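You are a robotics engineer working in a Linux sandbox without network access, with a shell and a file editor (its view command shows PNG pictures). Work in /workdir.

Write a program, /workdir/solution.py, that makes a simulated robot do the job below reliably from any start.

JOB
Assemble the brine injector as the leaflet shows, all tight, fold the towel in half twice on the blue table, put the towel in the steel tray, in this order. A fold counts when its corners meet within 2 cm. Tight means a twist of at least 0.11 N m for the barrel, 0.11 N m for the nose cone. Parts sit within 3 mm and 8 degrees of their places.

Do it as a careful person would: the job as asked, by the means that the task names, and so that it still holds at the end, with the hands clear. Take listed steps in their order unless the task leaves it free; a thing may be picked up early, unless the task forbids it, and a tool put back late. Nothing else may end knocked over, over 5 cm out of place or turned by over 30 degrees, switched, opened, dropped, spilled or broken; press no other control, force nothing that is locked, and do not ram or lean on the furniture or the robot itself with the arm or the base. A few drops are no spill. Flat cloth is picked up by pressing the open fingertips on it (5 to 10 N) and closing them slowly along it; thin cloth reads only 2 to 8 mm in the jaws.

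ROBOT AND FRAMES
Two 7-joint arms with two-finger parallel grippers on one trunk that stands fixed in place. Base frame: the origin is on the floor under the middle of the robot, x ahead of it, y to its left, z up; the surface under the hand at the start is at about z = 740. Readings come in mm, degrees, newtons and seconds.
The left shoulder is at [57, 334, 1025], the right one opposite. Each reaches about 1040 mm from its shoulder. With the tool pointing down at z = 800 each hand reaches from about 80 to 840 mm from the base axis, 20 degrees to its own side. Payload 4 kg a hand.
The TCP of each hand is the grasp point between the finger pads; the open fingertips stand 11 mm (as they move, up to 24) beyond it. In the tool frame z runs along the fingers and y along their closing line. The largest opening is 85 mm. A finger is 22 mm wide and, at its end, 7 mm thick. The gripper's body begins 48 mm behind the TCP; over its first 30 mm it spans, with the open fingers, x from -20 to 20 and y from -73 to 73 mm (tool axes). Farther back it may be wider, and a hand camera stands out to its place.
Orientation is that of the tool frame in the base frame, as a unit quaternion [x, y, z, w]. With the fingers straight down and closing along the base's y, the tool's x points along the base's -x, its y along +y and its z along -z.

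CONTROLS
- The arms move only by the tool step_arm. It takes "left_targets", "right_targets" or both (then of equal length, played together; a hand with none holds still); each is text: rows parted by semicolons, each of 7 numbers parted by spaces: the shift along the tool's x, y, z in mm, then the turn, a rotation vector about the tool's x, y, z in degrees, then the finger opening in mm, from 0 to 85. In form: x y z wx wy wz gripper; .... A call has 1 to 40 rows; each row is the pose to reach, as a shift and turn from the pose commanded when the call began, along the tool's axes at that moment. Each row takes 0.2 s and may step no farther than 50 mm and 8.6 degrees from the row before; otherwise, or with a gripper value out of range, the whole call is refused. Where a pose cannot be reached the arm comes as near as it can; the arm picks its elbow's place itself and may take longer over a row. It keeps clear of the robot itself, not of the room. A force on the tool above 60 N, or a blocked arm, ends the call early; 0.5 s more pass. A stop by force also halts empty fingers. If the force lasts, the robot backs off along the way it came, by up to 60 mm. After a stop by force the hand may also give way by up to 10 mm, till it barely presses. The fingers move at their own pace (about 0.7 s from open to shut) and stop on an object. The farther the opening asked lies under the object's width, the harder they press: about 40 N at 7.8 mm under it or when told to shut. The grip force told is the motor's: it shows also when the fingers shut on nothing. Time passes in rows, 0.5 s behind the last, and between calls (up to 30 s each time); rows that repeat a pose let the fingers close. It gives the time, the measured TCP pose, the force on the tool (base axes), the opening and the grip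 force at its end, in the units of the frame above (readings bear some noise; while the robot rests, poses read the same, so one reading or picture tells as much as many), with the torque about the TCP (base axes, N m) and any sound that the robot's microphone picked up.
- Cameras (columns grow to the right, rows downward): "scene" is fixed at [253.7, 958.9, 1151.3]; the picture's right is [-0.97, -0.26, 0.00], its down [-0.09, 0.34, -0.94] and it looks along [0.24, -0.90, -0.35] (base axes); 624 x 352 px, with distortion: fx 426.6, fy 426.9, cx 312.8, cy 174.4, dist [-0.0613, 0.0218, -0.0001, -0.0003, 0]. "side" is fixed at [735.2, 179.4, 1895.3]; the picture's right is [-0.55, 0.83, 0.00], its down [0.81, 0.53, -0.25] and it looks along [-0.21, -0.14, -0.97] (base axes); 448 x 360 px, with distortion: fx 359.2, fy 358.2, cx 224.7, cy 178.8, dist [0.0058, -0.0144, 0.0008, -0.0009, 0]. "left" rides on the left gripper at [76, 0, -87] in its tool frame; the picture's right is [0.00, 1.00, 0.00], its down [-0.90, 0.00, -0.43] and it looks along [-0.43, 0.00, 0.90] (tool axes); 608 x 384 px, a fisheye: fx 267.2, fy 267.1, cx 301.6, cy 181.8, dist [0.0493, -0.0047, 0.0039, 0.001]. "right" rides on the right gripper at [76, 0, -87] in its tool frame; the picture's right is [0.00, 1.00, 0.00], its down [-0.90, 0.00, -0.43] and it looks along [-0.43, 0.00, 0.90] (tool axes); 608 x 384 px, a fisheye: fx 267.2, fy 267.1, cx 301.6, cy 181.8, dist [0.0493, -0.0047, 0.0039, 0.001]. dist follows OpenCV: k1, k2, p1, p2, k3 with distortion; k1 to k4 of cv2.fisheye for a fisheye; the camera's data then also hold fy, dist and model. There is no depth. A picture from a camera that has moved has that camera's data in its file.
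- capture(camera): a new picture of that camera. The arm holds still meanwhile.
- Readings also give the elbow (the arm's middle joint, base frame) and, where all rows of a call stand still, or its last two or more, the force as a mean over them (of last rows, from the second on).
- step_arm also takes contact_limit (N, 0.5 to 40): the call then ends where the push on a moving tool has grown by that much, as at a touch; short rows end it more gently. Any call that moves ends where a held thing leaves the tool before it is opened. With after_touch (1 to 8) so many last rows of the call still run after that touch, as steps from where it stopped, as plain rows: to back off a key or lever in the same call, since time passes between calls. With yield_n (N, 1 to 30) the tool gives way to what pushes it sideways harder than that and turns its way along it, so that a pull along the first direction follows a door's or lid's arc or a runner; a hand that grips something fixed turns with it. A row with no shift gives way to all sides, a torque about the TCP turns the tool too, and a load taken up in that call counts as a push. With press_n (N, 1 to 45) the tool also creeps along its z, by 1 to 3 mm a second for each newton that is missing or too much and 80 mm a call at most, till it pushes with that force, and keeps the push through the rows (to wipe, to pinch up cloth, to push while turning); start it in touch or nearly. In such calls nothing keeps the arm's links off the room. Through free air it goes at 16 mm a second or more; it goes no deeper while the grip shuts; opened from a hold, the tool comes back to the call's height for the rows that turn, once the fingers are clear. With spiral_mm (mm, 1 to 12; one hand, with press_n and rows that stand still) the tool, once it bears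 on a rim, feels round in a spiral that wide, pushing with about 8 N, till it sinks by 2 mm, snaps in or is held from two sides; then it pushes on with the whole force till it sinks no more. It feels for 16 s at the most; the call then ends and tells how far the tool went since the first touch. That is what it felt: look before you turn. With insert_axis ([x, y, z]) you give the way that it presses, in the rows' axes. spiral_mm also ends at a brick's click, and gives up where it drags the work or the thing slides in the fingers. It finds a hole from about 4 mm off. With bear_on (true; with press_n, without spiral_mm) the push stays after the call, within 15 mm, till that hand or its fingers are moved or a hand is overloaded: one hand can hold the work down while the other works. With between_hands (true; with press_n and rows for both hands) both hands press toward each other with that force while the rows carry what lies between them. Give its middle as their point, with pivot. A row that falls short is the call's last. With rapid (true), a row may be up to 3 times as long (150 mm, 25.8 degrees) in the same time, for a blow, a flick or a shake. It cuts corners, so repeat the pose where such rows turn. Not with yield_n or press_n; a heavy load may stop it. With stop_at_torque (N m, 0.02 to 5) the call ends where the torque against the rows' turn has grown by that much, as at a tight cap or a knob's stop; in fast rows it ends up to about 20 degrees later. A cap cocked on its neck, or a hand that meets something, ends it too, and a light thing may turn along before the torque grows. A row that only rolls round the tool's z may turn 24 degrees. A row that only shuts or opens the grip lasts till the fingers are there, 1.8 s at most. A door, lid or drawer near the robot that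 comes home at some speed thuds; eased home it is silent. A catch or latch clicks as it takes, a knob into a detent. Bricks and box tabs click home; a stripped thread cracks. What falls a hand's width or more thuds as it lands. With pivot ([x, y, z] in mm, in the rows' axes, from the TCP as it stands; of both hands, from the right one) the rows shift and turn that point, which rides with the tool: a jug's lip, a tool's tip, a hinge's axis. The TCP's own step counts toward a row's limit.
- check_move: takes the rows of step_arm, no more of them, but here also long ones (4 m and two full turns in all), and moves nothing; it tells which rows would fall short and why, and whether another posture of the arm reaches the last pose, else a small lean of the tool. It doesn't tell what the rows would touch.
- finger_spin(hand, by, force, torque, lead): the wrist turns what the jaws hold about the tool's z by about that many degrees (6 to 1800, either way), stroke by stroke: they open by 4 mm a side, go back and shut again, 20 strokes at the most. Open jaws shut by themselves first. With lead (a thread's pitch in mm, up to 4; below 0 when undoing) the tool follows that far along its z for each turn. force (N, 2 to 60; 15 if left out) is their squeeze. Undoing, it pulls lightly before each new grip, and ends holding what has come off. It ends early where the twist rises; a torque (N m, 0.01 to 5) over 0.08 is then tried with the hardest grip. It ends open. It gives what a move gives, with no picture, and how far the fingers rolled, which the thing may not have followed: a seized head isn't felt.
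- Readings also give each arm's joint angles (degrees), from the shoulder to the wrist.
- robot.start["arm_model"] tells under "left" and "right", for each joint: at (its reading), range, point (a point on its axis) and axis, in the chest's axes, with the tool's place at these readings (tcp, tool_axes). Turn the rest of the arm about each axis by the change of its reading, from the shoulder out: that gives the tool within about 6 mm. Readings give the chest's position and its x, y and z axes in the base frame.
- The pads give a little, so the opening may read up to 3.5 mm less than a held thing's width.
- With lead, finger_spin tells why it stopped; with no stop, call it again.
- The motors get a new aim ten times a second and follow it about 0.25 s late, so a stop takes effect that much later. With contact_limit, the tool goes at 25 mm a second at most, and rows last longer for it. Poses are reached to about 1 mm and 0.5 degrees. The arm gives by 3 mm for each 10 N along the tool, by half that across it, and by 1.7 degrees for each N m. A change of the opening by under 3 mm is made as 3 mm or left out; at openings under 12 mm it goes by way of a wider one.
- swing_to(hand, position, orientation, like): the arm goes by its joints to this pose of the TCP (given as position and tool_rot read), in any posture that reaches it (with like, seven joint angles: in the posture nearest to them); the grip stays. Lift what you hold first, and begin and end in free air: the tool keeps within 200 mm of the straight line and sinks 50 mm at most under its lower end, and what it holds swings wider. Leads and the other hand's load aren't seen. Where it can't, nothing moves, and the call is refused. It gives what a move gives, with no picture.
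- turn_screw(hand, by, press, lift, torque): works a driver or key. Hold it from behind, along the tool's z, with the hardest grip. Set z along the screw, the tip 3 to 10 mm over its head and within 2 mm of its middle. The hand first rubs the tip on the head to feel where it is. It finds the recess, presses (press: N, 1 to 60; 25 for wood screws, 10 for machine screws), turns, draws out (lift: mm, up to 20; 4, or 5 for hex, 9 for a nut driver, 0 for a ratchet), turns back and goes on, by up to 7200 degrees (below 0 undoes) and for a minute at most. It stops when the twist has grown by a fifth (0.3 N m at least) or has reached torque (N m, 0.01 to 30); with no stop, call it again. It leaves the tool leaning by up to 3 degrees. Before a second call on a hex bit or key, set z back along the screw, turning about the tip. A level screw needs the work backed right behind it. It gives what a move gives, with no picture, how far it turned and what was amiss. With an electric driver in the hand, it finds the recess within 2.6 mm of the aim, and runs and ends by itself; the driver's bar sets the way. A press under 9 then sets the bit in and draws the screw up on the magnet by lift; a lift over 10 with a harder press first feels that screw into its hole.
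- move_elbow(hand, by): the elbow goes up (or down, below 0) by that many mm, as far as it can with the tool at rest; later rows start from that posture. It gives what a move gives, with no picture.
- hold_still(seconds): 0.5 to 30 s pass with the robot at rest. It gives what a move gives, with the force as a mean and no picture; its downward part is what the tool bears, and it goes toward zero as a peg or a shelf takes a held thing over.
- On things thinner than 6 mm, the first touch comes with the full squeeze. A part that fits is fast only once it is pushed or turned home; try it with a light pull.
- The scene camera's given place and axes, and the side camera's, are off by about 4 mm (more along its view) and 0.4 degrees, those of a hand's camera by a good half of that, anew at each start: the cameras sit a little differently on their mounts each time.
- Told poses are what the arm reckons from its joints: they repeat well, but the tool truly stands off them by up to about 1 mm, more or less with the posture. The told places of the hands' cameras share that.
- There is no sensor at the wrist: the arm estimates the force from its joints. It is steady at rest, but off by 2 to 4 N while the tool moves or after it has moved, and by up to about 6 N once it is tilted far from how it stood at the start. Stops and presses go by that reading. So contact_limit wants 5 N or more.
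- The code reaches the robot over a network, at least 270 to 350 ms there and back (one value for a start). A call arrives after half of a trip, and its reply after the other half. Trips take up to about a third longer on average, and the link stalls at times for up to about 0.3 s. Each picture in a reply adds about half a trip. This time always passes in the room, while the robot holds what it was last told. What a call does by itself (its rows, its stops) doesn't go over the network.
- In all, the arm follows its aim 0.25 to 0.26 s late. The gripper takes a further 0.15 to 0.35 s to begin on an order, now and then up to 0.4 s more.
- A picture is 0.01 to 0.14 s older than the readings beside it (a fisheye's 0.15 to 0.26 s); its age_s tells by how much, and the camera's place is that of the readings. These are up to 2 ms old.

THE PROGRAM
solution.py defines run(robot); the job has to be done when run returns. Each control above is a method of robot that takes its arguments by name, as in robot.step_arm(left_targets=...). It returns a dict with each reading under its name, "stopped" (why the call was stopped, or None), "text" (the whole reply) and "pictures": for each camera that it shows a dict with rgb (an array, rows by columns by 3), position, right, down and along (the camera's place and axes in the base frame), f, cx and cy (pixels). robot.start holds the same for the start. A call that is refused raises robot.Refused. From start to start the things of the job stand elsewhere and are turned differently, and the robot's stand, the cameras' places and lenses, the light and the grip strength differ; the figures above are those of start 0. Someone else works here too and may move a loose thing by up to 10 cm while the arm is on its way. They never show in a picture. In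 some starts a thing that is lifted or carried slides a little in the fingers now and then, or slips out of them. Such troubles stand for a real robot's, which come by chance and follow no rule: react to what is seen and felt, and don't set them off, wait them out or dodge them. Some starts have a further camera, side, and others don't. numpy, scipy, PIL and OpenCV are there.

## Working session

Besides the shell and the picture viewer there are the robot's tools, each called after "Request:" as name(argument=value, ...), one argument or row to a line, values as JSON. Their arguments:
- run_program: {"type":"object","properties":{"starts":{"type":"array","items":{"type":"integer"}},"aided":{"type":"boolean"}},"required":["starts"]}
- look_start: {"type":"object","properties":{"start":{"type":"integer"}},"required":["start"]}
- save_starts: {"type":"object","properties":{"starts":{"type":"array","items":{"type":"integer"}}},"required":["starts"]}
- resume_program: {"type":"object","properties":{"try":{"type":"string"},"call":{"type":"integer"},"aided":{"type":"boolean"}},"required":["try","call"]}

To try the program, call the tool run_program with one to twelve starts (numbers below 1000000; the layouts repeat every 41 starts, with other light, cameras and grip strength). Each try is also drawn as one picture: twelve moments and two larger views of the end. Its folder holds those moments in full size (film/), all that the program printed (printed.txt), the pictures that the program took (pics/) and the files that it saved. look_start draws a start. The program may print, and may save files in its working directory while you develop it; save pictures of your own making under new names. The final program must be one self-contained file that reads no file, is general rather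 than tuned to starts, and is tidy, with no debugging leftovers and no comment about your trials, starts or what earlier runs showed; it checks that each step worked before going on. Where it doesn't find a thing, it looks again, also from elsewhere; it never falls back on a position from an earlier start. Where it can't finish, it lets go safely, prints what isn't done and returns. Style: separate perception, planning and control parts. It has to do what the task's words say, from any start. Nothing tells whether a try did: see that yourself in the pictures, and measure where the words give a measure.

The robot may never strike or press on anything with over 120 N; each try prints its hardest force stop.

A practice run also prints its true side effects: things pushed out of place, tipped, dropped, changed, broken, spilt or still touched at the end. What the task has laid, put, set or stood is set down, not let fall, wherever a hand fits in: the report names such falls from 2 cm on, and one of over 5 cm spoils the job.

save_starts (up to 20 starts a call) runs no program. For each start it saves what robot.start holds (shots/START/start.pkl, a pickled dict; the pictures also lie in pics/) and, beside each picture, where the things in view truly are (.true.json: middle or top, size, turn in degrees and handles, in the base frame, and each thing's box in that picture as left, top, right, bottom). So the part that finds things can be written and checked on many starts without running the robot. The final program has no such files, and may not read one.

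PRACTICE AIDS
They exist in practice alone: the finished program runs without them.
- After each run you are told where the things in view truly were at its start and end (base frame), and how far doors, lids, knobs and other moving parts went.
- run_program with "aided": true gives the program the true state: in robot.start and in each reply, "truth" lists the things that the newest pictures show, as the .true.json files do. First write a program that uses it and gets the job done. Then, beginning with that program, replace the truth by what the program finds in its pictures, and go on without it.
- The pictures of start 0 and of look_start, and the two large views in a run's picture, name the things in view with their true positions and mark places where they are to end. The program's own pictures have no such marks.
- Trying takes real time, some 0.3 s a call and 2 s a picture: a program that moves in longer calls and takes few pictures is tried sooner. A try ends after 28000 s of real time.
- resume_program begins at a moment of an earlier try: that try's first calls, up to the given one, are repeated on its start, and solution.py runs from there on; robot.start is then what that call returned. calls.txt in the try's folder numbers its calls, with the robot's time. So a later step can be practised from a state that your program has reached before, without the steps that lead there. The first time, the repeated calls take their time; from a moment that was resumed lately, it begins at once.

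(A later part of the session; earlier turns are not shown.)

```bash
cd /workdir && cat src/d_view.py src/e_fit.py
```

```text
# ---------------------------------------------------------------------------
# Perception: pictures and colours
# ---------------------------------------------------------------------------

TABLE_BLUE = vec(0.55, 0.665, 0.82)


def over(value, level, width):
    """A soft step from 0 to 1 around the level."""
    return np.clip(0.5 + (value - level) / (2 * width), 0, 1)


def under(value, level, width):
    return 1 - over(value, level, width)


def hue_within(u, v, low, high, strength):
    """Tints whose direction in the plane of u and v lies between two angles, and that are at least so strong."""
    off = np.abs(wrap(np.degrees(np.arctan2(v, u)) - (low + high) / 2))
    return under(off, (high - low) / 2, 6) * over(np.hypot(u, v), strength, 0.3 * strength)


# u = log(red / green), v = log(blue / green), light = 1 for white.
COLOURS = {
    "blue": lambda u, v, light: hue_within(u, v, 105, 160, 0.15) * over(light, 0.22, 0.06),
    "wood": lambda u, v, light: hue_within(u, v, -80, -35, 0.14) * under(np.hypot(u, v), 0.52, 0.1),
    "white": lambda u, v, light: under(np.hypot(u, v), 0.15, 0.06) * over(light, 0.55, 0.15),
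    "purple": lambda u, v, light: hue_within(u, v, 30, 100, 0.3) * over(light, 0.11, 0.05),
    "red": lambda u, v, light: hue_within(u, v, -22, 24, 0.36) * over(light, 0.12, 0.05),
    "orange": lambda u, v, light: hue_within(u, v, -59, -26, 0.52) * over(light, 0.2, 0.06),
    "yellow": lambda u, v, light: hue_within(u, v, -102, -69, 0.56) * over(light, 0.22, 0.08),
    "brass": lambda u, v, light: hue_within(u, v, -90, -58, 0.56) * over(light, 0.12, 0.05),
    "green": lambda u, v, light: hue_within(u, v, -178, -108, 0.22) * over(light, 0.13, 0.05),
    "stripe": lambda u, v, light: over(u, 0.28, 0.17),
    "cloth": lambda u, v, light: over(u - v, -0.16, 0.12),
    "black": lambda u, v, light: under(light, 0.46, 0.1) * under(np.hypot(u, v), 0.18, 0.06),
    "steel": lambda u, v, light: under(np.hypot(u, v), 0.16, 0.06) * over(light, 0.25, 0.15),
}
GREYS = ("white", "black", "steel")


def disc(radius):
    return cv2.getStructuringElement(cv2.MORPH_ELLIPSE, (2 * radius + 1,) * 2)


class View:
    """A picture with its camera."""

    def __init__(self, picture, table_colour=None):
        self.hiding = []
        self.rgb = np.ascontiguousarray(picture["rgb"]).astype(np.uint8)
        axes = np.array([picture["right"], picture["down"], picture["along"]], float).T
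        self.pose = Pose(picture["position"], Rotation.from_matrix(axes).as_matrix())
        self.focal = vec(picture["f"], picture.get("fy", picture["f"]))
        self.centre = vec(picture["cx"], picture["cy"])
        self.dist = np.array(picture.get("dist", np.zeros(5)), float)
        self.fisheye = picture.get("model") == "fisheye"
        self.table_colour = self._table_colour(table_colour)
        colours = self.rgb.astype(np.float32) * np.float32(TABLE_BLUE / self.table_colour)
        smooth = cv2.GaussianBlur(colours, (0, 0), 0.8)
        self.light = smooth.mean(2)
        self.tint = np.log((smooth[..., ::2] + 0.02) / (smooth[..., 1:2] + 0.02))
        self.shades = cv2.GaussianBlur(colours, (0, 0), 0.5) @ np.float32([[45, 150, 60], [45, -150, 60], [45, 0, -120]])
        self._likeness = {}

    def _table_colour(self, known):
        """The table's colour in this picture; it sets the white balance and the brightness."""
        pixels = cv2.blur(self.rgb, (5, 5))[::4, ::4].reshape(-1, 3) + 1.0
        pixels = pixels[pixels[:, 1] > 50]
        tints = np.log(pixels[:, ::2] / pixels[:, 1:2])
        if known is not None:
            near = np.linalg.norm(tints - np.log(known[::2] / known[1]), axis=1) < 0.09
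            return known * np.median(pixels[near, 1]) / known[1] if near.sum() > 600 else known
        blueness = tints[:, 1] - tints[:, 0]
        mode = np.median(tints[blueness > np.percentile(blueness, 80)], axis=0)
        for _ in range(5):
            near = np.linalg.norm(tints - mode, axis=1) < 0.1
            mode = tints[near].mean(0)
        return np.median(pixels[near], axis=0)

    def likeness(self, colour):
        """For each pixel, how much it looks like this colour (0 to 1)."""
        if colour not in self._likeness:
            self._likeness = dict(list(self._likeness.items())[-2:])
            self._likeness[colour] = np.float32(COLOURS[colour](self.tint[..., 0], self.tint[..., 1], self.light))
        return self._likeness[colour]

    def silhouette(self, bodies, grow=0):
        """A mask of the pixels that these bodies cover."""
        mask = np.zeros(self.light.shape, np.uint8)
        for body in bodies:
            for piece in body.shape.pieces:
                points = body.pose @ (piece.vertices if body.shape.extent < 70 else piece.skin)
                depths = (points - self.pose.p) @ self.pose.R[:, 2]
                points = points[depths > np.maximum(0.15 * np.linalg.norm(points - self.pose.p, axis=1), 12)]
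                if len(points) > 2:
                    cv2.fillConvexPoly(mask, cv2.convexHull(np.int32(16 * self.project(points))), 1, shift=4)
        return (cv2.dilate(mask, disc(grow)) if grow else mask) > 0

    def without(self, *bodies):
        """This view with whatever these bodies cover left out."""
        view = copy.copy(self)
        view.hiding, view.open_to_view = [*self.hiding, *bodies], self.open_to_view & ~self.silhouette(bodies, 3)
        return view

    def open_to_view(self):
        """A mask of the pixels that show the room rather than a hand."""
        pixels = np.stack(np.meshgrid(*map(np.arange, self.light.shape[::-1])), -1)
        return self.shows(pixels) & ~self.silhouette(self.hiding, 4)

    def edges(self):
        """How plain an edge is (0 to 1) at each pixel, for six directions across it."""
        dx, dy = (cv2.Sobel(self.shades, cv2.CV_32F, *order, ksize=3) / 4 for order in ((1, 0), (0, 1)))
        slopes = [np.linalg.norm(c * dx + s * dy, axis=-1) for c, s, _ in np.float32([heading(a) for a in range(0, 180, 30)])]
        return np.array([cv2.GaussianBlur(np.clip((slopes[i] - 0.7 * slopes[i - 3] - 3) / 12, 0, 1), (0, 0), 0.9)
                         for i in range(6)], np.float16)

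    def shows(self, pixels):
        """Which of these pixels lie in the picture."""
        inside = ((pixels > 3) & (pixels < np.array(self.rgb.shape[1::-1]) - 4)).all(-1)
        return inside & (np.linalg.norm(pixels - self.centre, axis=-1) < 0.47 * self.rgb.shape[1] + 999 * (not self.fisheye))

    def project(self, points):
        """Pixels of points given in the base frame."""
        q = (np.asarray(points, float) - self.pose.p) @ self.pose.R
        k = self.dist
        if self.fisheye:
            r = np.maximum(np.hypot(q[..., 0], q[..., 1]), 1e-9)
            t = np.arctan2(r, q[..., 2])
            t2 = t * t
            xy = q[..., :2] * (t * (1 + t2 * (k[0] + t2 * (k[1] + t2 * (k[2] + t2 * k[3])))) / r)[..., None]
        else:
            xy = np.clip(q[..., :2] / np.maximum(q[..., 2:], 1e-6), -1.6, 1.6)
            r2 = (xy ** 2).sum(-1, keepdims=True)
            xy = xy * (1 + r2 * (k[0] + r2 * k[1]))
        return xy * self.focal + self.centre

    def rays(self, pixels):
        """Unit directions in the base frame through these pixels."""
        xy = (np.asarray(pixels, float) - self.centre) / self.focal
        rd = np.maximum(np.hypot(xy[..., 0], xy[..., 1]), 1e-9)
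        k, t = self.dist, rd.copy()
        for _ in range(10):
            t2 = t * t
            t = rd / (1 + t2 * (k[0] + t2 * (k[1] + (t2 * (k[2] + t2 * k[3]) if self.fisheye else 0))))
        t = t if self.fisheye else np.arctan(t)
        q = np.concatenate([xy * (np.sin(t) / rd)[..., None], np.cos(t)[..., None]], -1)
        return q @ self.pose.R.T

    def on_level(self, pixels, z):
        """Where the rays through these pixels meet the height z."""
        d = self.rays(pixels)
        return self.pose.p + d * ((z - self.pose.p[2]) / np.minimum(d[..., 2:], -1e-3))


def hull_sides(flat):
    """Indices of a flat point set's convex hull, and each side's outward normal and offset."""
    order = cv2.convexHull(flat.astype(np.float32), returnPoints=False)[:, 0]
    sides = np.roll(flat[order], -1, axis=0) - flat[order]
    normals = units(sides[:, ::-1] * [1, -1])
    return order, normals, (normals * flat[order]).sum(1)


def outline(shape, pose, eye, hiding=(), spacing=1.3):
    """Points on a shape's silhouette as seen from the eye, the direction out of the shape at each, and whose piece."""
    towards = pose @ shape.middle - eye
    depth = norm(towards)
    frame = align(Z, towards)

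    def flatten(points):
        q = (points - eye) @ frame
        return depth * q[:, :2] / np.maximum(q[:, 2:], 5.0)

    corners = [pose @ piece.vertices for piece in shape.pieces]
    hulls = [hull_sides(flatten(c)) for c in corners]
    points, outwards, owners = [], [], []
    for i, (vertices, (order, normals, _)) in enumerate(zip(corners, hulls)):
        ring = vertices[np.append(order, order[0])]
        run = np.append(0, np.cumsum(np.linalg.norm(np.diff(flatten(ring), axis=0), axis=1)))
        stops = np.arange(spacing / 2, run[-1], spacing)
        found = np.stack([np.interp(stops, run, ring[:, k]) for k in range(3)], 1)
        out = normals[np.searchsorted(run, stops) - 1]
        probe = flatten(found) + 0.8 * out
        keep = np.ones(len(found), bool)
        for j, (_, other, offsets) in enumerate(hulls):
            if j != i:
                keep &= (probe @ other.T - offsets).max(1) > 0
        points.append(found[keep])
        outwards.append(out[keep] @ frame[:, :2].T)
        owners.append(np.full(keep.sum(), i))
    points, outwards, owners = map(np.concatenate, (points, outwards, owners))
    seen = ~hidden(points + outwards, eye, hiding) & ~hidden(points - outwards, eye, hiding)
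    return points[seen], outwards[seen], owners[seen]


def hidden(points, eye, bodies):
    """Which points lie behind one of these bodies."""
    result = np.zeros(len(points), bool)
    ranges = np.linalg.norm(points - eye, axis=1)
    rays = (points - eye) / ranges[:, None]
    for body in bodies:
        inverse = body.pose.inverse()
        start, local = inverse @ eye, rays @ body.pose.R
        for piece in body.shape.pieces:
            middle = piece.vertices.mean(0)
            size = np.linalg.norm(piece.vertices - middle, axis=1).max()
            along = local @ (middle - start)
            near = ~result & (norm(middle - start) ** 2 - along ** 2 < size ** 2) & (along - size < ranges)
            if near.any():
                steps = along[near, None] + np.linspace(-size, size, int(min(size, 40)) + 4)
                inside = piece.distance(start + local[near, None] * steps[..., None]) < 0.3
                result[near] = (inside & (steps > 10) & (steps < ranges[near, None] - 2.5)).any(1)
    return result


def sample(image, pixels):
    pixels = pixels.astype(np.float32)
    return cv2.remap(image, pixels[..., 0], pixels[..., 1], cv2.INTER_LINEAR, borderMode=cv2.BORDER_REPLICATE)


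class Sighting:
    """A body in a view. The view's pose may be corrected through a mount."""

    STEP = 0.5

    def __init__(self, view, body, mount=None, hiding=(), spacing=1.3, weight=1.0):
        self.view, self.body, self.mount = view, body, mount
        self.hiding, self.spacing, self.weight = hiding, spacing, weight
        self.support = 0.0

    @property
    def camera(self):
        return self.view.pose @ self.mount.pose if self.mount else self.view.pose

    def project(self, points):
        return self.view.project((self.view.pose @ self.camera.inverse()) @ points)

    def measure(self, reach):
        """Look for the edge within reach (pixels) of each point of the predicted outline."""
        pose = self.body.pose
        points, outwards, owners = outline(self.body.shape, pose, self.camera.p, self.hiding, self.spacing)
        pixels = self.project(points)
        seen = self.view.shows(pixels)
        points, outwards, owners, pixels = points[seen], outwards[seen], owners[seen], pixels[seen]
        self.local, self.pixels = pose.inverse() @ points, pixels
        if not len(points):
            self.normals, self.edges, self.trust = pixels, pixels, np.zeros(0)
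            return
        along = units(self.project(points + 0.1 * units(np.cross(outwards, points - self.camera.p))) - pixels)
        normals = along[:, ::-1] * [1, -1]
        normals *= np.sign(((self.project(points + 0.1 * outwards) - pixels) * normals).sum(1))[:, None]
        offsets = np.arange(-reach - 2, reach + 2.01, self.STEP)
        line = pixels[:, None] + normals[:, None] * offsets[:, None]
        profile = sum(sample(self.view.shades, line + k * along[:, None]) for k in (-1, 0, 1)) / 3
        strength = np.linalg.norm(profile[:, 4:] - profile[:, :-4], axis=-1)
        score = np.minimum(strength, 30 + 0.2 * strength)[:, 2:-2]
        for i, piece in enumerate(self.body.shape.pieces):
            colour = piece.colour or self.body.colour
            if colour and (owners == i).any():
                belongs = sample(self.view.likeness(colour), line[owners == i])
                score[owners == i] *= (0.3 if colour in GREYS else 0.1) + np.clip(belongs[:, :-8] - belongs[:, 8:], 0, 1)
        peaks = (strength[:, 2:-2] >= strength[:, 1:-3]) & (strength[:, 2:-2] >= strength[:, 3:-1])
        score = score * peaks * np.exp(-0.5 * (offsets[4:-4] / reach) ** 2)
        rows, best = np.arange(len(points)), score.argmax(1)
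        before, at, after = (strength[rows, best + k] for k in (1, 2, 3))
        shift = np.clip(0.5 * (before - after) / np.minimum(before - 2 * at + after, -1e-3), -1, 1)
        self.normals = normals
        self.edges = pixels + normals * (offsets[4:-4][best] + shift * self.STEP)[:, None]
        self.trust = np.clip((score[rows, best] - 2) / 10, 0, 1)

    def linearise(self):
        """Edge errors in pixels, the points, and how a shift of each changes its error."""
        points = self.body.pose @ self.local
        pixels = self.project(points)
        slope = np.stack([((self.project(points + 0.1 * e) - pixels) * self.normals).sum(1) * 10 for e in (X, Y, Z)], 1)
        return ((pixels - self.edges) * self.normals).sum(1), points, slope


def twist_rows(points, slope, frame):
    slope = slope @ frame.R
    return np.hstack([slope, np.radians(np.cross(frame.inverse() @ points, slope))])


def fit(sightings, reaches=(6, 4, 2.5, 2, 1.5)):
    """Move the bodies and mounts, within their play, till their outlines lie on the edges in the pictures.

    Each sighting's support becomes the share of its outline that is borne out."""
    free = list({id(b): b for s in sightings for b in (s.body, s.mount) if b is not None and b.play.any()}.values())
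    slots = {id(b): slice(6 * i, 6 * i + 6) for i, b in enumerate(free)}
    stiffness = 1 / np.maximum(np.concatenate([b.play for b in free] or [[]]), 1e-4) ** 2
    origins, state = [b.pose for b in free], np.zeros(6 * len(free))
    for reach in reaches:
        for s in sightings:
            s.measure(reach)
        for _ in range(3 if free else 0):
            normal, gradient = np.diag(stiffness), stiffness * state
            for s in sightings:
                errors, points, slope = s.linearise()
                rows = np.zeros((len(errors), len(state)))
                if id(s.body) in slots:
                    rows[:, slots[id(s.body)]] = twist_rows(points, slope, s.body.frame)
                if id(s.mount) in slots:
                    rows[:, slots[id(s.mount)]] = -twist_rows(points, slope, s.view.pose @ s.mount.frame)
                weights = s.weight * s.trust / (1 + (errors / (0.35 * reach)) ** 2) ** 2
                normal, gradient = normal + rows.T @ (rows * weights[:, None]), gradient + rows.T @ (weights * errors)
            state = state - np.linalg.solve(normal, gradient)
            for body, origin in zip(free, origins):
                step = state[slots[id(body)]]
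                body.pose = body.frame @ Pose(step[:3], from_rotvec(step[3:])) @ body.frame.inverse() @ origin
    for s in sightings:
        errors = s.linearise()[0]
        s.support = float((s.trust * np.exp(-0.5 * errors ** 2)).sum() / max(len(errors), 12))
    return float(np.average([s.support for s in sightings], weights=[len(s.trust) + 1 for s in sightings]))



def loose_mount(shift, turn_by=0.0):
    """Stands for the error in a camera's pose."""
    return Body(None, Pose(np.zeros(3)), (shift,) * 3 + (turn_by,) * 3, frame=Pose(np.zeros(3)))


def camera_mount(views, opening):
    """The correction of a hand camera's told pose, from where it sees the pads of its own fingers."""
    half, tip = opening / 2, fingertip(opening) - 2.3
    pads = Shape(*(box for s in (-1, 1) for box in (Box((-11, s * half, tip - 37), (11, s * (half + 6.6), tip)),
                                                    Box((-8.9, s * (half + 5), tip - 37), (8.9, s * (half + 12.3), tip - 8)))))
    links = Shape(*(Box((-18, s * (half - 3), tip - 68), (18, s * (half + 35), tip - 31)) for s in (-1, 1)))
    best = None
    for depth in (0, -5, 5):
        mount = loose_mount(3.0)
        mount.pose = Pose(depth * Z)
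        hands = [view.pose @ CAMERA.inverse() for view in views]
        support = fit([Sighting(view, Body(pads, hand), mount, [Body(links, hand)]) for view, hand in zip(views, hands)],
                      (12, 8, 5, 3, 2, 1.5))
        if best is None or support > best[0]:
            best = support, mount.pose
    return best[1]
```

```bash
cd /workdir && cat src/g_parts.py src/j_scout.py
```

```text
# ---------------------------------------------------------------------------
# Perception: the parts
# ---------------------------------------------------------------------------

def known_edges(view, bodies):
    """How far the edges of these bodies' boxes account for each of the view's edges."""
    drawn = np.zeros(view.edges.shape, np.uint8)
    for body, piece in ((body, piece) for body in bodies for piece in body.shape.pieces if isinstance(piece, Box)):
        for i, j in ((i, i | bit) for i in range(8) for bit in (1, 2, 4) if not i & bit):
            points = body.pose @ np.linspace(piece.vertices[i], piece.vertices[j], 2 + int(body.shape.extent / 30))
            for a, b in itertools.pairwise(view.project(points)):
                if norm(b - a) < 200:
                    cv2.line(drawn[(round(bearing(b - a) / 30) + 3) % 6], np.int32(a + 0.5), np.int32(b + 0.5), 1, 5)
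    return (drawn | np.roll(drawn, 1, 0) | np.roll(drawn, -1, 0)) * np.float32(0.85)


class Evidence:
    """What one view says for and against a part at each pixel, given the other things that are known."""

    def __init__(self, view, part, things):
        self.view, self.part = view, part
        others = {name: body for name, body in things.items() if name not in ("table", "table top", "board", part.name)}
        self.hiding = [*view.hiding, *(body for name, body in others.items() if name != "towel")]
        taken = view.silhouette([body for name, body in others.items() if name in PART_NAMED], 1) | ~view.open_to_view
        stand = view.silhouette([things["stand"]], 1)
        cluttered = view.silhouette([others[name] for name in ("towel", "leaflet", "tray") if name in others], 2)
        self.edges = view.edges * np.float32(view.open_to_view)
        if part.colour in GREYS:
            cluttered |= ~view.silhouette([things["table top"]])
            self.edges = self.edges * (1 - known_edges(view, [things[name] for name in ("stand", "board", "table top")]))
            self.edges *= np.where(taken | cluttered, np.float32(0.25), np.float32(1))
        self.regions = {}
        for colour in {piece.colour or part.colour for piece in part.pieces}:
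            region = 2 * (self.shine(stand) if colour == "steel" else view.likeness(colour)) - 1
            doubtful = cluttered if colour in GREYS else (cluttered | stand) & (region < 0)
            self.regions[colour] = np.where(taken | doubtful, np.float32(-0.1), region)

    def shine(self, stand):
        """Steel is grey or full of glints; against the stand it is the cooler of the two."""
        warmth = self.view.tint[..., 0] - self.view.tint[..., 1]
        cooler = under(warmth, np.median(warmth[stand]) - 0.045, 0.03) if stand.any() else 0
        grey = self.view.likeness("steel") * np.where(stand, np.maximum(cooler, 0.4), 1)
        return np.float32(np.maximum(grey, over(cv2.GaussianBlur(self.edges.max(0), (0, 0), 2.5), 0.65, 0.12)))

    def scores(self, R, middles):
        """How well the part, turned as R, fits with its middle at each of these nearby points."""
        shape, view, centre = self.part.shape, self.view, middles.mean(0)
        pose = Pose(centre - R @ shape.middle, R)
        points, outwards, owners = outline(shape, pose, view.pose.p, spacing=shape.extent / 8)
        rim = view.project(points)
        normals = units(view.project(points + outwards) - rim)
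        shifts = (view.project(middles) - view.project(centre))[:, None]
        height, width = view.light.shape

        def cells(pixels):
            moved = np.rint(pixels + shifts).astype(int)
            return np.clip(moved[..., 1], 0, height - 1), np.clip(moved[..., 0], 0, width - 1)

        directions = np.rint(np.degrees(np.arctan2(normals[:, 1], normals[:, 0])) / 30).astype(int) % 6
        total = self.edges[(directions, *cells(rim))].sum(1)
        for i, piece in enumerate(shape.pieces):
            region, own = self.regions[piece.colour or self.part.colour], owners == i
            core = (rim[own] + view.project(pose @ piece.vertices.mean(0))) / 2
            total += (region[cells(rim[own] - 1.6 * normals[own])] + region[cells(core)]).sum(1) / 2
            total -= np.maximum(region[cells(rim[own] + 2.2 * normals[own])], 0).sum(1)
        return total / (2 * max(len(rim), 1))

    def ends_agree(self, body):
        """Above zero where a part with a blind hole shows a dark end and a full end where it should."""
        agreement = 0.0
        for end, side in ((0, -1), (body.shape.height, 1)):
            spots = body.pose @ (end * Z + 0.45 * self.part.bore * Lathe.CIRCLE[::6])
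            facing = side * body.axis @ unit(self.view.pose.p - spots[0])
            if self.part.bore and facing > 0.2 and not hidden(spots, self.view.pose.p, self.hiding).any():
                pixels = self.view.project(np.stack([spots, body.pose @ body.shape.samples(30)[:8]]))
                own = self.view.light[self.view.silhouette([body])]
                brightness = sample(self.view.light, pixels)[0].mean() / np.percentile(own, 60) if len(own) else 0.7
                agreement += side * np.clip((brightness - 0.68) / 0.2, -1, 1) * min(facing / 0.4, 1)
        return agreement


def match(evidence, body, reaches):
    """Fit a part's body to the views within its play; returns how well they then bear it out."""
    support = fit([Sighting(e.view, body, hiding=e.hiding, spacing=max(1.0, body.shape.extent / 22)) for e in evidence], reaches)
    return 0.4 * support + 0.6 * np.mean([e.scores(body.pose.R, body.middle[None])[0] + 0.06 * e.ends_agree(body) for e in evidence])


def lies_of(part):
    """The ways in which a part may be turned where it rests, each with how unusual that is."""
    length = part.shape.extent
    lies = []
    for tilt in (0, 25, 50, 75, 90, 105, 130, 155, 180)[:5 if part.either_way_up else 9]:
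        if (part.wings and tilt not in (0, 90, 180)) or (length > 20 and part is not CONE and tilt in (25, 50, 130, 155)):
            continue
        step = 360 if tilt in (0, 180) and not part.wings else 12 if length > 20 and tilt in (0, 75, 90, 105, 180) else 30
        span = 180 if (part.wings and tilt != 90) or (part.either_way_up and tilt == 90) else 360
        lies += [(turn(Z, yaw) @ turn(Y, tilt), 0.03 * (tilt % 90 > 0) + 0.02 * (tilt > 110)) for yaw in range(0, span, step)]
    return lies


def level_under(point, things):
    """The height of what a thing at this point rests on."""
    tops = [things[name].pose.p[2] + things[name].shape.pieces[0].high[2] for name in ("board", "stand", "tray") if name in things
            and things[name].shape.pieces[0].distance(things[name].pose.inverse() @ vec(*point[:2], TABLE_Z + 2)) < 0]
    return max(tops, default=TABLE_Z)


def resting(part, middle, R, level):
    """The pose of a part turned as R, its middle over a point, its lowest point on a level."""
    lowest = ((part.shape.vertices - part.shape.middle) @ R[2]).min()
    return Pose(vec(*middle[:2], level - lowest) - R @ part.shape.middle, R)


def recognise(part, views, spot, things, reach):
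    """The part as it best fits the pictures within reach of a spot, and its score."""
    views = [view for view in views if sample(np.float32(view.open_to_view), view.project(spot[None, None]))[0, 0] > 0.5]
    views = sorted(views, key=lambda view: norm(view.pose.p - spot))[:3]
    if not views:
        return None, 0.0
    evidence = [Evidence(view, part, things) for view in views]
    fixed = [things[name] for name in ("table", "board", "stand") if name in things]
    offsets = lattice(*[spaced(-reach, reach, max(2, reach / 11))] * 2, (0, 11))
    guesses = []
    for R, oddness in lies_of(part):
        middles = resting(part, spot, R, TABLE_Z) @ part.shape.middle + offsets
        scores = np.mean([e.scores(R, middles) for e in evidence], axis=0) - oddness
        guesses.append((scores.max(), Pose(middles[scores.argmax()] - R @ part.shape.middle, R)))
    guesses.sort(key=lambda guess: -guess[0])

    def gap(pose):
        return min(thing.distance(pose @ part.shape.samples(6)).min() for thing in fixed)

    def judged(pose, play):
        body = part.at(pose, play)
        score = match(evidence, body, (5, 3, 2, 1.5))
        toppled = part.shape.height < 35 and not part.either_way_up and body.axis[2] < 0.5
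        return score - 0.03 * max(abs(gap(body.pose)) - 2, 0) - 0.04 * toppled, body

    starts, results = [], []
    for rough, pose in guesses:
        if len(starts) < 4 and rough > guesses[0][0] - 0.15 and all(angle_between(pose.R[:, 2], s.R[:, 2]) > 40 for s in starts):
            starts.append(pose)
    if part.name in things and norm((things[part.name].middle - spot)[:2]) < reach:
        starts.append(things[part.name].pose)
    for pose in starts:
        score, body = judged(pose, (5, 5, 4, 12, 12, 12))
        results.append((score - 0.025, body))
        tilt = angle_between(body.axis, Z)
        if abs(wrap(tilt, 90)) < 15:
            upright = round(tilt / 90) != 1
            R = align(body.axis, Z * np.sign(body.axis[2]) if upright else body.axis * [1, 1, 0]) @ body.pose.R
            results.append(judged(resting(part, body.middle, R, level_under(body.middle, things)), (5, 5, 0.3, 0, 0, 12)))
    score, body = max(results, key=lambda result: result[0])
    sight = unit(unit(body.middle - views[0].pose.p) - Z)
    return part.at(body.pose.shifted(sight * gap(body.pose) * (0 < gap(body.pose) < 5))), score


def likely_spots(part, views, things, count=6):
    """Places on the table where the pictures show a patch of the part's colour."""
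    def shown(view):
        return np.maximum(Evidence(view, part, things).regions[part.colour], 0) * ~view.silhouette([things["leaflet"]], 12)

    top = TopView(views, shown, TABLE_Z + 14, step=3.0)
    inside = np.abs(things["table top"].pose.inverse() @ top.points) < TABLE_TOP.vertices.max(0) + (-9, -9, 99)
    patches, girth = np.nan_to_num(top.values) * inside.all(-1), np.ptp(part.pieces[0].vertices, axis=0).min()
    strength = ndimage.gaussian_filter(patches, girth / 8) - 0.8 * ndimage.gaussian_filter(patches, part.shape.extent / 2)
    spots = []
    while len(spots) < count and strength.max() > 0.07:
        peak = top.points[np.unravel_index(strength.argmax(), strength.shape)]
        near = np.linalg.norm(top.points - peak, axis=-1) < 1.4 * part.shape.extent + 8
        spots.append(np.average(top.points[near], axis=0, weights=np.maximum(strength[near], 1e-4) ** 2))
        strength[near] = 0
    return spots


def search(part, views, things, doubt):
    """The best match for the part anywhere on the table, and its score less the doubt of its place."""
    spots = [things["board"].pose @ vec(*side * vec(*part.holder), 20) for side in (1, -1) if part.holder]
    spots += likely_spots(part, views, things)
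    if part.colour == "steel":
        spots += [things["stand"].pose @ vec(x, y, 20) for x in (-45, 5) for y in (-30, 30)]
    best = None, 0.0
    for spot in spots:
        body, score = recognise(part, views, spot, things, 14 + 0.4 * part.shape.extent)
        remoteness = max(min(norm(view.pose.p - spot) for view in views) - 380, 0) / 800
        if body:
            best = max(best, (body, score - remoteness - doubt(body)), key=lambda found: found[1])
        if best[1] > 0.62:
            break
    return best


class StandViews:
    """Pictures of the stand from the working hand and the helping hand, their cameras set right by what is known there."""

    def __init__(self, views, things, bearer, hiding=()):
        stand = things["stand"]
        self.target = stand if bearer == "stand" else things[bearer].at(things[bearer].pose, (1.2, 1.2, 1.2, 0.3, 0.3, 0))
        self.cameras = list(zip(views[::-1], (loose_mount(1.5, 0.2), loose_mount(0.7, 0.1))))
        self.others = [body for name, body in things.items() if name not in ("table", "table top", "board")]
        self.known = [Sighting(view, body, mount, [*view.hiding, *hiding, *(b for b in self.others if b is not own)], spacing, weight)
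                      for view, mount in self.cameras
                      for body, own, spacing, weight in ((self.target, things[bearer], 1.0, 1.0), (stand, stand, 3.0, 0.15))]
        fit(self.known, (7, 5, 3, 2))

    def mouth(self, part):
        """Where the part's lower end first meets what takes it."""
        return self.target.pose @ (vec(part.place, 0, part.entry) if part.bearer == "stand" else self.target.shape.height * Z)

    def sightings(self, body, steady=False):
        return [Sighting(view, body, Body(None, mount.pose, frame=mount.frame) if steady else mount, [*view.hiding, *self.others], 0.8)
                for view, mount in self.cameras]

    def best_fit(self, guesses, reaches):
        """Of these (body, doubt) the one that fits best, moved on to its outline, and its support less its doubt."""
        return max(((body, fit(self.sightings(body, True), reaches) - doubt) for body, doubt in guesses), key=lambda found: found[1])

    def held(self, part, pose, tool):
        """A held part near the pose that it should have, and its support. It may have slid or swung between the pads."""
        pads = tool @ Pose(12 * Z)
        body, support = self.best_fit([(part.at(pose, (2, 0.5, 2, 0.3, 0.45, 0.45), pads), 0)], (3.5, 2.5, 2, 1.5))
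        if support < 0.62:
            slides = [pads @ Pose(vec(x, 0, z), turn(Y, swing)) @ pads.inverse() for x, z, swing in itertools.chain(
                lattice((-5, 0, 5), (-5, 0, 5, 10), [0]), lattice([0], (0, 6), (-30, -20, -10, 10, 20, 30)))]
            slid = self.best_fit([(part.at(slide @ pose, (3, 0.5, 3, 0.3, 2, 0.6), pads), 0.1) for slide in slides], (6, 4, 2.5, 1.5))
            body, support = max((body, support), slid, key=lambda found: found[1])
        fit(self.known + self.sightings(body), (2, 1.5))
        return body, support

    def seated(self, part, pose):
        """A part on the stand at or above this pose, and its support."""
        guesses = [(part.at(pose.shifted(rise * Z), (0.7, 0.7, 3, 0.2, 0.2, 1)), rise / 150) for rise in (0, 5, 10)]
        return self.best_fit(guesses, (4, 2.5, 2, 1.5))


# ---------------------------------------------------------------------------
# Control: looking for things
# ---------------------------------------------------------------------------

class Scout:
    """Finds the things with the hands' cameras."""

    SEARCH_ORDER = (CAP, CONE, PISTON, COLLAR, GUARD, NEEDLE, PLUNGER, NOZZLE, BARREL, SPRING)

    def __init__(self, rig):
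        self.rig, self.things = rig, rig.things
        self.doubted = []

    def overview(self):
        """Find the large things from high up; returns the views."""
        rig = self.rig
        views = [rig.view(arm, rig.robot.start["pictures"][arm.name]) for arm in rig.arms]
        table, _ = locate_table(views)

        def over(y):
            places = lattice((-30, -80, -130, -200), (160, 180, 200), (-20, -30))
            return [Pose(table.p + (dx, y, 325), down(yaw, pitch)) for dx, yaw, pitch in places], np.arange(len(places)) / 12

        for left, right in ((330, -170), (130, -370), (450, -20)):
            with rig.avoiding(Body(Shape(Box((0, -600, 0), (340, 500, 265))), table)):
                rig.lead(rig.left, rig.choices(rig.left, *over(left)), 85, over(right))
            views += [rig.look(arm) for arm in rig.arms]
            for i, arm in enumerate(rig.arms if len(views) == 4 else ()):
                arm.mount = camera_mount(views[i::2], arm.width)
                for view in views[i::2]:
                    view.pose = view.pose @ arm.mount
            found = find_furniture(views)
            missing = [name for name, (_, score) in found.items() if score < 0.45]
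            if not missing:
                self.things.update({name: body for name, (body, _) in found.items()})
                return views
        raise Failure(f"the {missing[0]} is not to be found")

    def survey(self):
        """Find everything that the job needs."""
        rig, things = self.rig, self.things
        far = self.overview()
        table, middle = things["table top"].pose, things["stand"].pose @ vec(-10, 0, 35)
        with rig.avoiding(Body(Shape(Box((-340, -130, 0), (300, 615, 135))), table)):
            views = [self.look_down(table @ vec(x, 360, 0), 300) for x in (20, -130, -270)]
            for yaw in (230, 130):
                places = lattice((240, 265, 290), yaw + vec(-15, 0, 15), (-15, 0, 15))
                poses = [viewpoint(middle, distance, down(*angles)) for distance, *angles in places]
                views.append(self.look_from(rig.left, poses, places[:, 0] / 40))
        things["stand"], _ = refine(things["stand"], views[-2:], (5, 5, 1.5, 0, 0, 2), reaches=(5, 3, 2, 1.5))
        things["towel"] = find_towel(views + far[2:], things) or self.hunt_towel()
        for part in self.SEARCH_ORDER:
            body, score = search(part, views + far[2:3], things, self.doubt)
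            if score > 0.7 * part.least_score:
                things[part.name] = body
        for part in self.SEARCH_ORDER:
            if part.name not in things:
                self.hunt(part, things["board"].middle)
        self.note_pegs()

    def note_pegs(self):
        """The board's holders; it looks the same from both ends, but the plunger stands at one of them."""
        pose = self.things["board"].pose
        turned = (pose.inverse() @ self.things[PLUNGER.name].middle)[0] < 0
        self.things["pegs"] = Body(BOARD_PEGS, pose @ Pose(np.zeros(3), turn(Z, 180 * turned)))

    def look_from(self, arm, poses, costs, opening=85):
        rig = self.rig
        rig.lead(arm, rig.choices(arm, poses, costs), opening, rig.aside(rig.other(arm), poses[costs.argmin()].p), stay=True)
        return rig.look(arm)

    def look_down(self, spot, distance):
        """A view from above of the table round a spot."""
        places = lattice(distance + vec(0, 40, 80), (120, 150, 180, 210, 240), range(-50, 11, 10))
        poses = [viewpoint(vec(*spot[:2], TABLE_Z), far, down(*angles), 14) for far, *angles in places]
        costs = np.abs(places - (distance, 180, -10)) @ (1 / vec(60, 30, 20))
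        return self.look_from(self.rig.left if spot[1] > -60 else self.rig.right, poses, costs)

    def close_look(self, arm, part, other_pose):
        """A near and open view of a part, that makes a good pair with one from another pose of the hand."""
        body = self.things[part.name]
        places = lattice((170, 210, 260), range(0, 360, 20), (0, -20, 20, -40, -60))
        poses = [viewpoint(body.middle, distance, down(*angles), 4) for distance, *angles in places]
        points = body.pose @ body.shape.samples(15)
        screens = [other for other in self.rig.planner.obstacles(part.name, "table", "board", "pegs")
                   if other.distance(body.middle[None])[0] < 120]
        costs = [6 * unseen(points[::max(1, len(points) // 12)], pose, screens) + other_pose.gap(pose)[1] / 60
                 + abs(angle_between(pose @ CAMERA.p - body.middle, other_pose @ CAMERA.p - body.middle) - 45) / 12 for pose in poses]
        variety = 20 * self.doubt(body) * self.rig.chance.random(len(poses))
        return self.look_from(arm, poses, costs + places[:, 0] / 40 + variety, max(arm.opening, 25))

    def doubt(self, body):
        """What it counts against a match that closer looks there have shown no such part."""
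        return 0.12 * sum(other.shape is body.shape and norm(other.middle - body.middle) < 20 for other in self.doubted)

    def confirm(self, part, views):
        """Set a part's pose by these views, the newest last; if they don't show it there, look for it. Tells which."""
        known = self.things[part.name]
        body, score = recognise(part, views, known.middle, self.things, 12)
        if body:
            score = min(score, match([Evidence(views[-1], part, self.things)], body, (1.5,)))
        if body and score > part.least_score * max(1 - 2 * self.doubt(known), 0.5):
            self.things[part.name] = body
            return True
        self.doubted.append(self.things.pop(part.name))
        self.hunt(part, known.middle)
        return False

    def round_of_views(self, spot, distance):
        """Views of the table, of a spot first and then of all the rest, the nearest first."""
        spots = self.things["table top"].pose @ lattice((-230, -20, 190), (-470, -160, 150, 460), [0])
        for place in [spot, *sorted(spots, key=lambda place: norm(place - spot))]:
            try:
                view = self.look_down(place, distance)
            except Trouble:
                continue
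            yield view

    def hunt(self, part, spot):
        """Look for a part that is not where it was."""
        best, views = (None, 0.0), []
        for view in self.round_of_views(spot, 290):
            views = [*views[-1:], view]
            best = max(best, search(part, views, self.things, self.doubt), key=lambda found: found[1])
            if best[1] > part.least_score + 0.05:
                break
        if best[1] < 0.5 * part.least_score:
            raise Failure(f"the {part.name} is not to be found")
        self.things[part.name] = best[0]

    def hunt_towel(self):
        for view in self.round_of_views(self.things["table top"].pose @ vec(-200, 0, 0), 400):
            towel = find_towel([view], self.things)
            if towel:
                return towel
        raise Failure("the towel is not to be found")

    def find_again(self, name, finder):
        """Look where one of the large loose things is now."""
        for view in self.round_of_views(self.things[name].middle, 380):
            body, score = finder([view.without(self.things["leaflet"], self.things["stand"])])
            if score > 0.55:
                self.things[name] = body
                return
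        raise Failure(f"the {name} is not to be found")
```

```bash
cd /workdir && cat src/h_plan.py
```

```text
# ---------------------------------------------------------------------------
# Planning: room for the arms
# ---------------------------------------------------------------------------

@functools.lru_cache(maxsize=64)
def hand_balls(opening):
    """The hand as rows of (x, y, z, radius) in the tool frame."""
    half, tip = opening / 2, fingertip(opening)
    knuckle = np.linspace((16, -80), (half + 8, tip - 42), 4)
    coupler = np.linspace((half + 25, tip - 47), (57 + opening / 10, -68 - opening / 5), 3)
    side = np.concatenate([
        lattice((-11, -5.5, 0, 5.5, 11), (half, half + 6.8), [tip], [0]),
        lattice((-7.8, -2.6, 2.6, 7.8), [half + 3.4], tip - vec(4, 10, 17, 25, 33), [3.4]),
        lattice((-4, 4), [half + 7], tip - vec(11.5, 19, 27, 35), [5.5]),
        lattice((-6, 6), half + vec(9, 16, 25), [tip - 43], [8]),
        [(x, y, z, 6) for x in (-13, 0, 13) for y, z in knuckle],
        [(x, y, z, 9) for x in (-5, 5) for y, z in coupler],
        [(0, 10, -64, 16), (0, 24, -82, 21), (52, 27, -155, 22)]])
    middle = [(0, 0, -64, 16), (0, 0, -126, 43), (0, 0, -165, 42), (0, 0, -205, 48), (0, 0, -255, 48),
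              (0, 0, -309, 52), (82, 0, -99, 26), (55, 0, -112, 18), (52, 0, -155, 22)]
    return np.concatenate([side, side * [1, -1, 1, 1], middle])


def placed(balls, p, R):
    """The balls at each of several poses."""
    centres = balls[:, :3] @ R.transpose(0, 2, 1) + p[:, None]
    return np.concatenate([centres, np.broadcast_to(balls[:, 3:], centres.shape[:2] + (1,))], -1)


def placed_at(balls, poses):
    return placed(balls, np.array([pose.p for pose in poses]), np.array([pose.R for pose in poses]))


def link_balls(skeleton):
    """Upper arm and forearm as balls, for rows of (shoulder, elbow, wrist)."""
    shares = np.linspace(0.2, 1, 6)[:, None]
    centres = np.concatenate([skeleton[:, [i]] + shares * (skeleton[:, [i + 1]] - skeleton[:, [i]]) for i in (0, 1)], 1)
    return np.concatenate([centres, np.full(centres.shape[:2] + (1,), 58.0)], -1)


def gaps(balls, bodies, limit=50.0):
    """Each ball's distance from the nearest of the bodies, up to a limit."""
    x, y, z, radii = np.ascontiguousarray(balls.reshape(-1, 4).T)
    result, reach = np.full(len(radii), float(limit)), radii + limit
    for body in bodies:
        corners = body.pose @ body.shape.vertices
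        near = np.flatnonzero(z - reach < corners[:, 2].max())
        for values, low, high in zip((x, y), corners.min(0), corners.max(0)):
            near = near[np.abs(values[near] - (low + high) / 2) < (high - low) / 2 + reach[near]]
        if len(near):
            distances = body.distance(np.stack([x[near], y[near], z[near]], -1)) - radii[near]
            result[near] = np.minimum(result[near], distances)
    return result.reshape(balls.shape[:-1])


class Arm:
    """One arm as last read. Its load is a body in the tool frame; its mount corrects the camera's told pose."""

    def __init__(self, start, name):
        self.name, self.kinematics = name, Kinematics(start, name)
        self.opening, self.load, self.mount = 85.0, None, Pose(np.zeros(3))
        self.bound_for = []
        self.read(start)

    def read(self, reply):
        self.pose = Pose(reply[self.name + "_position"], Rotation.from_quat(reply[self.name + "_tool_rot"]).as_matrix())
        self.joints = np.array(reply[self.name + "_joint angles"], float)
        self.force = np.array(reply[self.name + "_ft_force"], float)
        self.width = float(reply[self.name + "_gripper_width"])

    @contextlib.contextmanager
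    def imagined(self, pose, joints, bound_for=()):
        """Let the arm count as standing elsewhere for a while."""
        real, self.pose, self.joints, self.bound_for = (self.pose, self.joints, self.bound_for), pose, joints, bound_for
        try:
            yield
        finally:
            self.pose, self.joints, self.bound_for = real

    def balls(self):
        """The hand and its load in the tool frame."""
        hand = hand_balls(self.width)
        if self.load is None:
            return hand
        points = self.load.pose @ self.load.shape.samples(14)
        return np.concatenate([hand, np.pad(points, ((0, 0), (0, 1)))])

    def bulk(self, poses, joints, opening):
        """The whole arm, coarsely, at each of these poses."""
        side = opening / 2
        hand = np.concatenate([hand_balls(opening)[-8:], lattice([0], (-1, 1), [0], [0]) * (side + 8) + (0, 0, 2, 22),
                               lattice([0], (-1, 1), (-70, -32), [30]) * (1, 28 + side / 3, 1, 1)])
        return np.concatenate([placed_at(hand, poses), link_balls(self.kinematics.forward(joints)[2])], 1)

    def claimed(self):
        """The room that the arm takes up where it is and where it is bound for."""
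        return self.bulk(*zip((self.pose, self.joints), *self.bound_for), self.width).reshape(-1, 4)

    def sweep(self, start, end, step):
        """Tool positions, tool orientations and skeletons on the way through the joints between two (pose, joints)."""
        shares = spaced(0, 1, step / max(np.abs(end[1] - start[1]).max(), 16))[:, None]
        p, R, skeleton = self.kinematics.forward(start[1] + shares * (end[1] - start[1]))
        errors = [rotvec(R[i].T @ stop[0].R) for i, stop in ((0, start), (-1, end))]
        return (p + (1 - shares) * (start[0].p - p[0]) + shares * (end[0].p - p[-1]),
                R @ from_rotvec((1 - shares) * errors[0] + shares * errors[1]), skeleton)


def apart(balls, others):
    """For each row of both, the least distance between two sets of balls."""
    distances = np.linalg.norm(balls[:, :, None, :3] - others[:, None, :, :3], axis=-1)
    return (distances - balls[:, :, None, 3] - others[:, None, :, 3]).min((1, 2))


class Planner:
    """Finds postures and ways for the arms among the things that are known."""

    MARGIN = 28.0

    def __init__(self, arms, things):
        self.arms, self.things = arms, things

    def obstacles(self, *ignoring):
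        return [body for name, body in self.things.items() if name not in ("table top", *ignoring)]

    def room(self, arm, balls, *ignoring):
        """For each placing of the balls, their least distance from the things and from the other arm."""
        coarse = balls[:, (balls[0, :, 3] > 15) | (np.arange(balls.shape[1]) % 9 == 0)]
        return np.min([gaps(balls, self.obstacles(*ignoring)).min(-1),
                       *(apart(coarse, other.claimed()[None]) for other in self.arms if other is not arm)], axis=0)

    def postures(self, arm, poses):
        """For each pose the best posture whose links stay clear, and its cost."""
        joints, cost = arm.kinematics.postures(poses)
        cost = cost + np.abs(joints - arm.joints).max(-1) / 200
        rows, order = np.arange(len(poses)), np.argsort(cost, axis=1)
        best, least = joints[rows, order[:, 0]], np.full(len(poses), np.inf)
        for rank in (0, 3, 6, 10, 15):
            pending = rows[np.isinf(least) & np.isfinite(cost[rows, order[:, rank]])]
            if len(pending):
                tried = joints[pending, order[pending, rank]]
                clear = self.room(arm, link_balls(arm.kinematics.forward(tried)[2])) > 15
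                best[pending[clear]] = tried[clear]
                least[pending[clear]] = cost[pending[clear], order[pending[clear], rank]]
        return best, least

    def posture(self, arm, poses):
        """Joint angles for each of these neighbouring poses, all in one posture with the links clear, and its cost."""
        joints, cost = arm.kinematics.postures(poses)
        cost = np.where(np.abs(np.diff(joints, axis=0)).max((0, 2)) < 60, cost.max(0), np.inf)
        for best in np.argsort(cost)[[0, 3, 6, 10, 15]]:
            if np.isfinite(cost[best]) and gaps(link_balls(arm.kinematics.forward(joints[:, best])[2]), self.obstacles()).min() > 15:
                return joints[:, best], float(cost[best])
        return None, np.inf

    def swing_is_clear(self, arm, start, end):
        """Whether the way through the joints between two (pose, joints) keeps the margin, bar at its ends."""
        p, R, skeleton = arm.sweep(start, end, 4)
        balls = np.concatenate([placed(arm.balls(), p, R), link_balls(skeleton)], 1)
        room = self.room(arm, balls)
        needed = np.full(len(room), self.MARGIN)
        for i in (0, -1):
            moved = np.linalg.norm(balls[:, :-12, :3] - balls[i, :-12, :3], axis=-1).max(1)
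            needed = np.minimum(needed, room[i] - 2 + 0.15 * np.maximum(moved - 25, 0))
        return bool((room >= needed).all())

    def free_stops(self, arm, start, poses):
        """Those of the poses that lie in free air and that the arm can swing to in much the same posture."""
        options, cost = arm.kinematics.postures(poses)
        change = np.abs(options - start[1]).max(-1)
        rows, best = np.arange(len(poses)), (cost + change / 8).argmin(1)
        usable = np.isfinite(cost[rows, best]) & (change[rows, best] < 75) & (self.room(arm, placed_at(arm.balls(), poses)) > 15)
        stops = [(poses[i], options[i, best[i]]) for i in rows[usable]]
        return [stop for stop in stops if self.swing_is_clear(arm, start, stop)]

    def ways_out(self, arm, start):
        """Ways from a (pose, joints) up into free air, as lists of such stops."""
        pose, shoulder = start[0], arm.kinematics.shoulder
        inward = unit((shoulder - pose.p) * [1, 1, 0])
        ways = (Z, Z + 0.6 * inward, Z - pose.R[:, 2] / 2, Z + 1.5 * inward, *(Z + turn(Z, a) @ inward for a in (-55, 55)))
        stops = self.free_stops(arm, start, [pose.shifted(lift * way) for lift in (50, 110, 180, 260) for way in ways])
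        found = [[start]] + [[start, stop] for stop in stops]
        hubs = [Pose(vec(x, share * shoulder[1], z), pose.R) for x, z in ((380, 1170), (480, 1100)) for share in (0.3, 1.2)]
        highest = max(found, key=lambda way: way[-1][0].p[2])
        return found + [highest + [hub] for hub in self.free_stops(arm, highest[-1], hubs)]

    def route(self, arm, goal, posture):
        """Stops (pose, joints) that lead to the goal, or None."""
        start, end = (arm.pose, arm.joints), (goal, posture)
        if self.swing_is_clear(arm, start, end):
            return self.split(arm, start, end)

        def length(pair):
            return sum(40 + norm(b[0].p - a[0].p) for a, b in itertools.pairwise(pair[0] + pair[1][::-1]))

        pairs = sorted(itertools.product(self.ways_out(arm, start), self.ways_out(arm, end)), key=length)
        for up, over in pairs[1:40] + pairs[40::5] + pairs[-12:]:
            if self.swing_is_clear(arm, up[-1], over[-1]):
                return [stop for leg in itertools.pairwise(up + over[::-1]) for stop in self.split(arm, *leg)]
        return None

    def split(self, arm, start, end):
        """Stops along a swing, so that no piece strays far from its straight line."""
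        joints = np.linspace(start[1], end[1], 9)
        p, R, _ = arm.kinematics.forward(joints)
        stray = np.linalg.norm(p - np.linspace(p[0], p[-1], 9), axis=1).max()
        if stray < 150 and p[:, 2].min() > min(p[0, 2], p[-1, 2]) - 35:
            return [end]
        middle = (Pose(p[4], R[4]), joints[4])
        return self.split(arm, start, middle) + self.split(arm, middle, end)

    def rows_for(self, arm, stops):
        """The way through these stops as (pose, joints) a row apart, or None where elbow or wrist have to be led."""
        rows = []
        for start, end in itertools.pairwise([(arm.pose, arm.joints), *stops]):
            p, R, skeleton = arm.sweep(start, end, 2)
            flips = start[1][1] < 0 or start[1][5] * end[1][5] < 200
            if flips or gaps(link_balls(skeleton[::3])[:, :-2], self.obstacles(), 60).min() < 60:
                return None
            poses = [Pose(*pair) for pair in zip(p, R)]
            progress = np.cumsum([0] + [max(a.gap(b) / vec(47, 8.2)) + 1e-6 for a, b in itertools.pairwise(poses)])
            for place in np.interp(spaced(0, progress[-1], 1)[1:], progress, np.arange(len(poses))):
                i = min(int(place), len(poses) - 2)
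                rows.append((poses[i].towards(poses[i + 1], place - i), start[1] + place / (len(poses) - 1) * (end[1] - start[1])))
        return rows

    def rows_for_both(self, goals):
        """Rows that take both arms to their (pose, joints) at the same time, or None."""
        tracks = {}
        for arm, goal in goals.items():
            stops = Planner([arm], self.things).route(arm, *goal)
            tracks[arm] = stops and self.rows_for(arm, stops)
        if not all(tracks.values()):
            return None
        for delays in ((0, 0), (0, 5), (5, 0), (0, 12), (12, 0)):
            rows = {arm: [(arm.pose, arm.joints)] * (1 + delay) + track for delay, (arm, track) in zip(delays, tracks.items())}
            rows = {arm: track + track[-1:] * (max(map(len, rows.values())) - len(track)) for arm, track in rows.items()}
            room = apart(*(arm.bulk(*zip(*track), arm.width) for arm, track in rows.items()))
            if room.min() > min(self.MARGIN, room[0] - 3, room[-1] - 3):
                return {arm: track[1:] for arm, track in rows.items()}
        return None

    def choices(self, arm, poses, costs=0.0, margin=15.0):
        """The cheapest few of these poses that the arm can take and that differ from each other, as (pose, joints)."""
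        joints, cost = self.postures(arm, poses)
        room = self.room(arm, placed_at(arm.balls(), poses))
        cost = np.where(room > margin, cost + costs + np.maximum(1 - room / 40, 0), np.inf)
        chosen = []
        while len(chosen) < 4 and np.isfinite(cost.min()):
            chosen.append((poses[cost.argmin()], joints[cost.argmin()]))
            cost[[max(chosen[-1][0].gap(pose)) < 40 for pose in poses]] = np.inf
        return chosen


def viewpoint(target, distance, R, above=8.0):
    """The tool pose, turned as R, whose camera has the target so many degrees above the middle of its picture."""
    return Pose(target - distance * (R @ CAMERA.R @ turn(X, above) @ Z) - R @ CAMERA.p, R)


def unseen(points, pose, bodies):
    """The share of the points that these bodies hide from the camera of a hand at this pose."""
    return hidden(points, pose @ CAMERA.p, bodies).mean()


def through(poses, counts):
    """Poses on the straight lines between these, so many on each."""
    return [a.towards(b, (i + 1) / count) for (a, b), count in zip(itertools.pairwise(poses), counts) for i in range(count)]


def paces(paths, step, turn_by):
    """How many steps each leg takes where several paths are run in the same time."""
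    needs = [[max(a.gap(b) / vec(step, turn_by)) for a, b in itertools.pairwise(path)] for path in paths]
    return np.maximum(np.ceil(np.max(needs, axis=0)), 1).astype(int)
```

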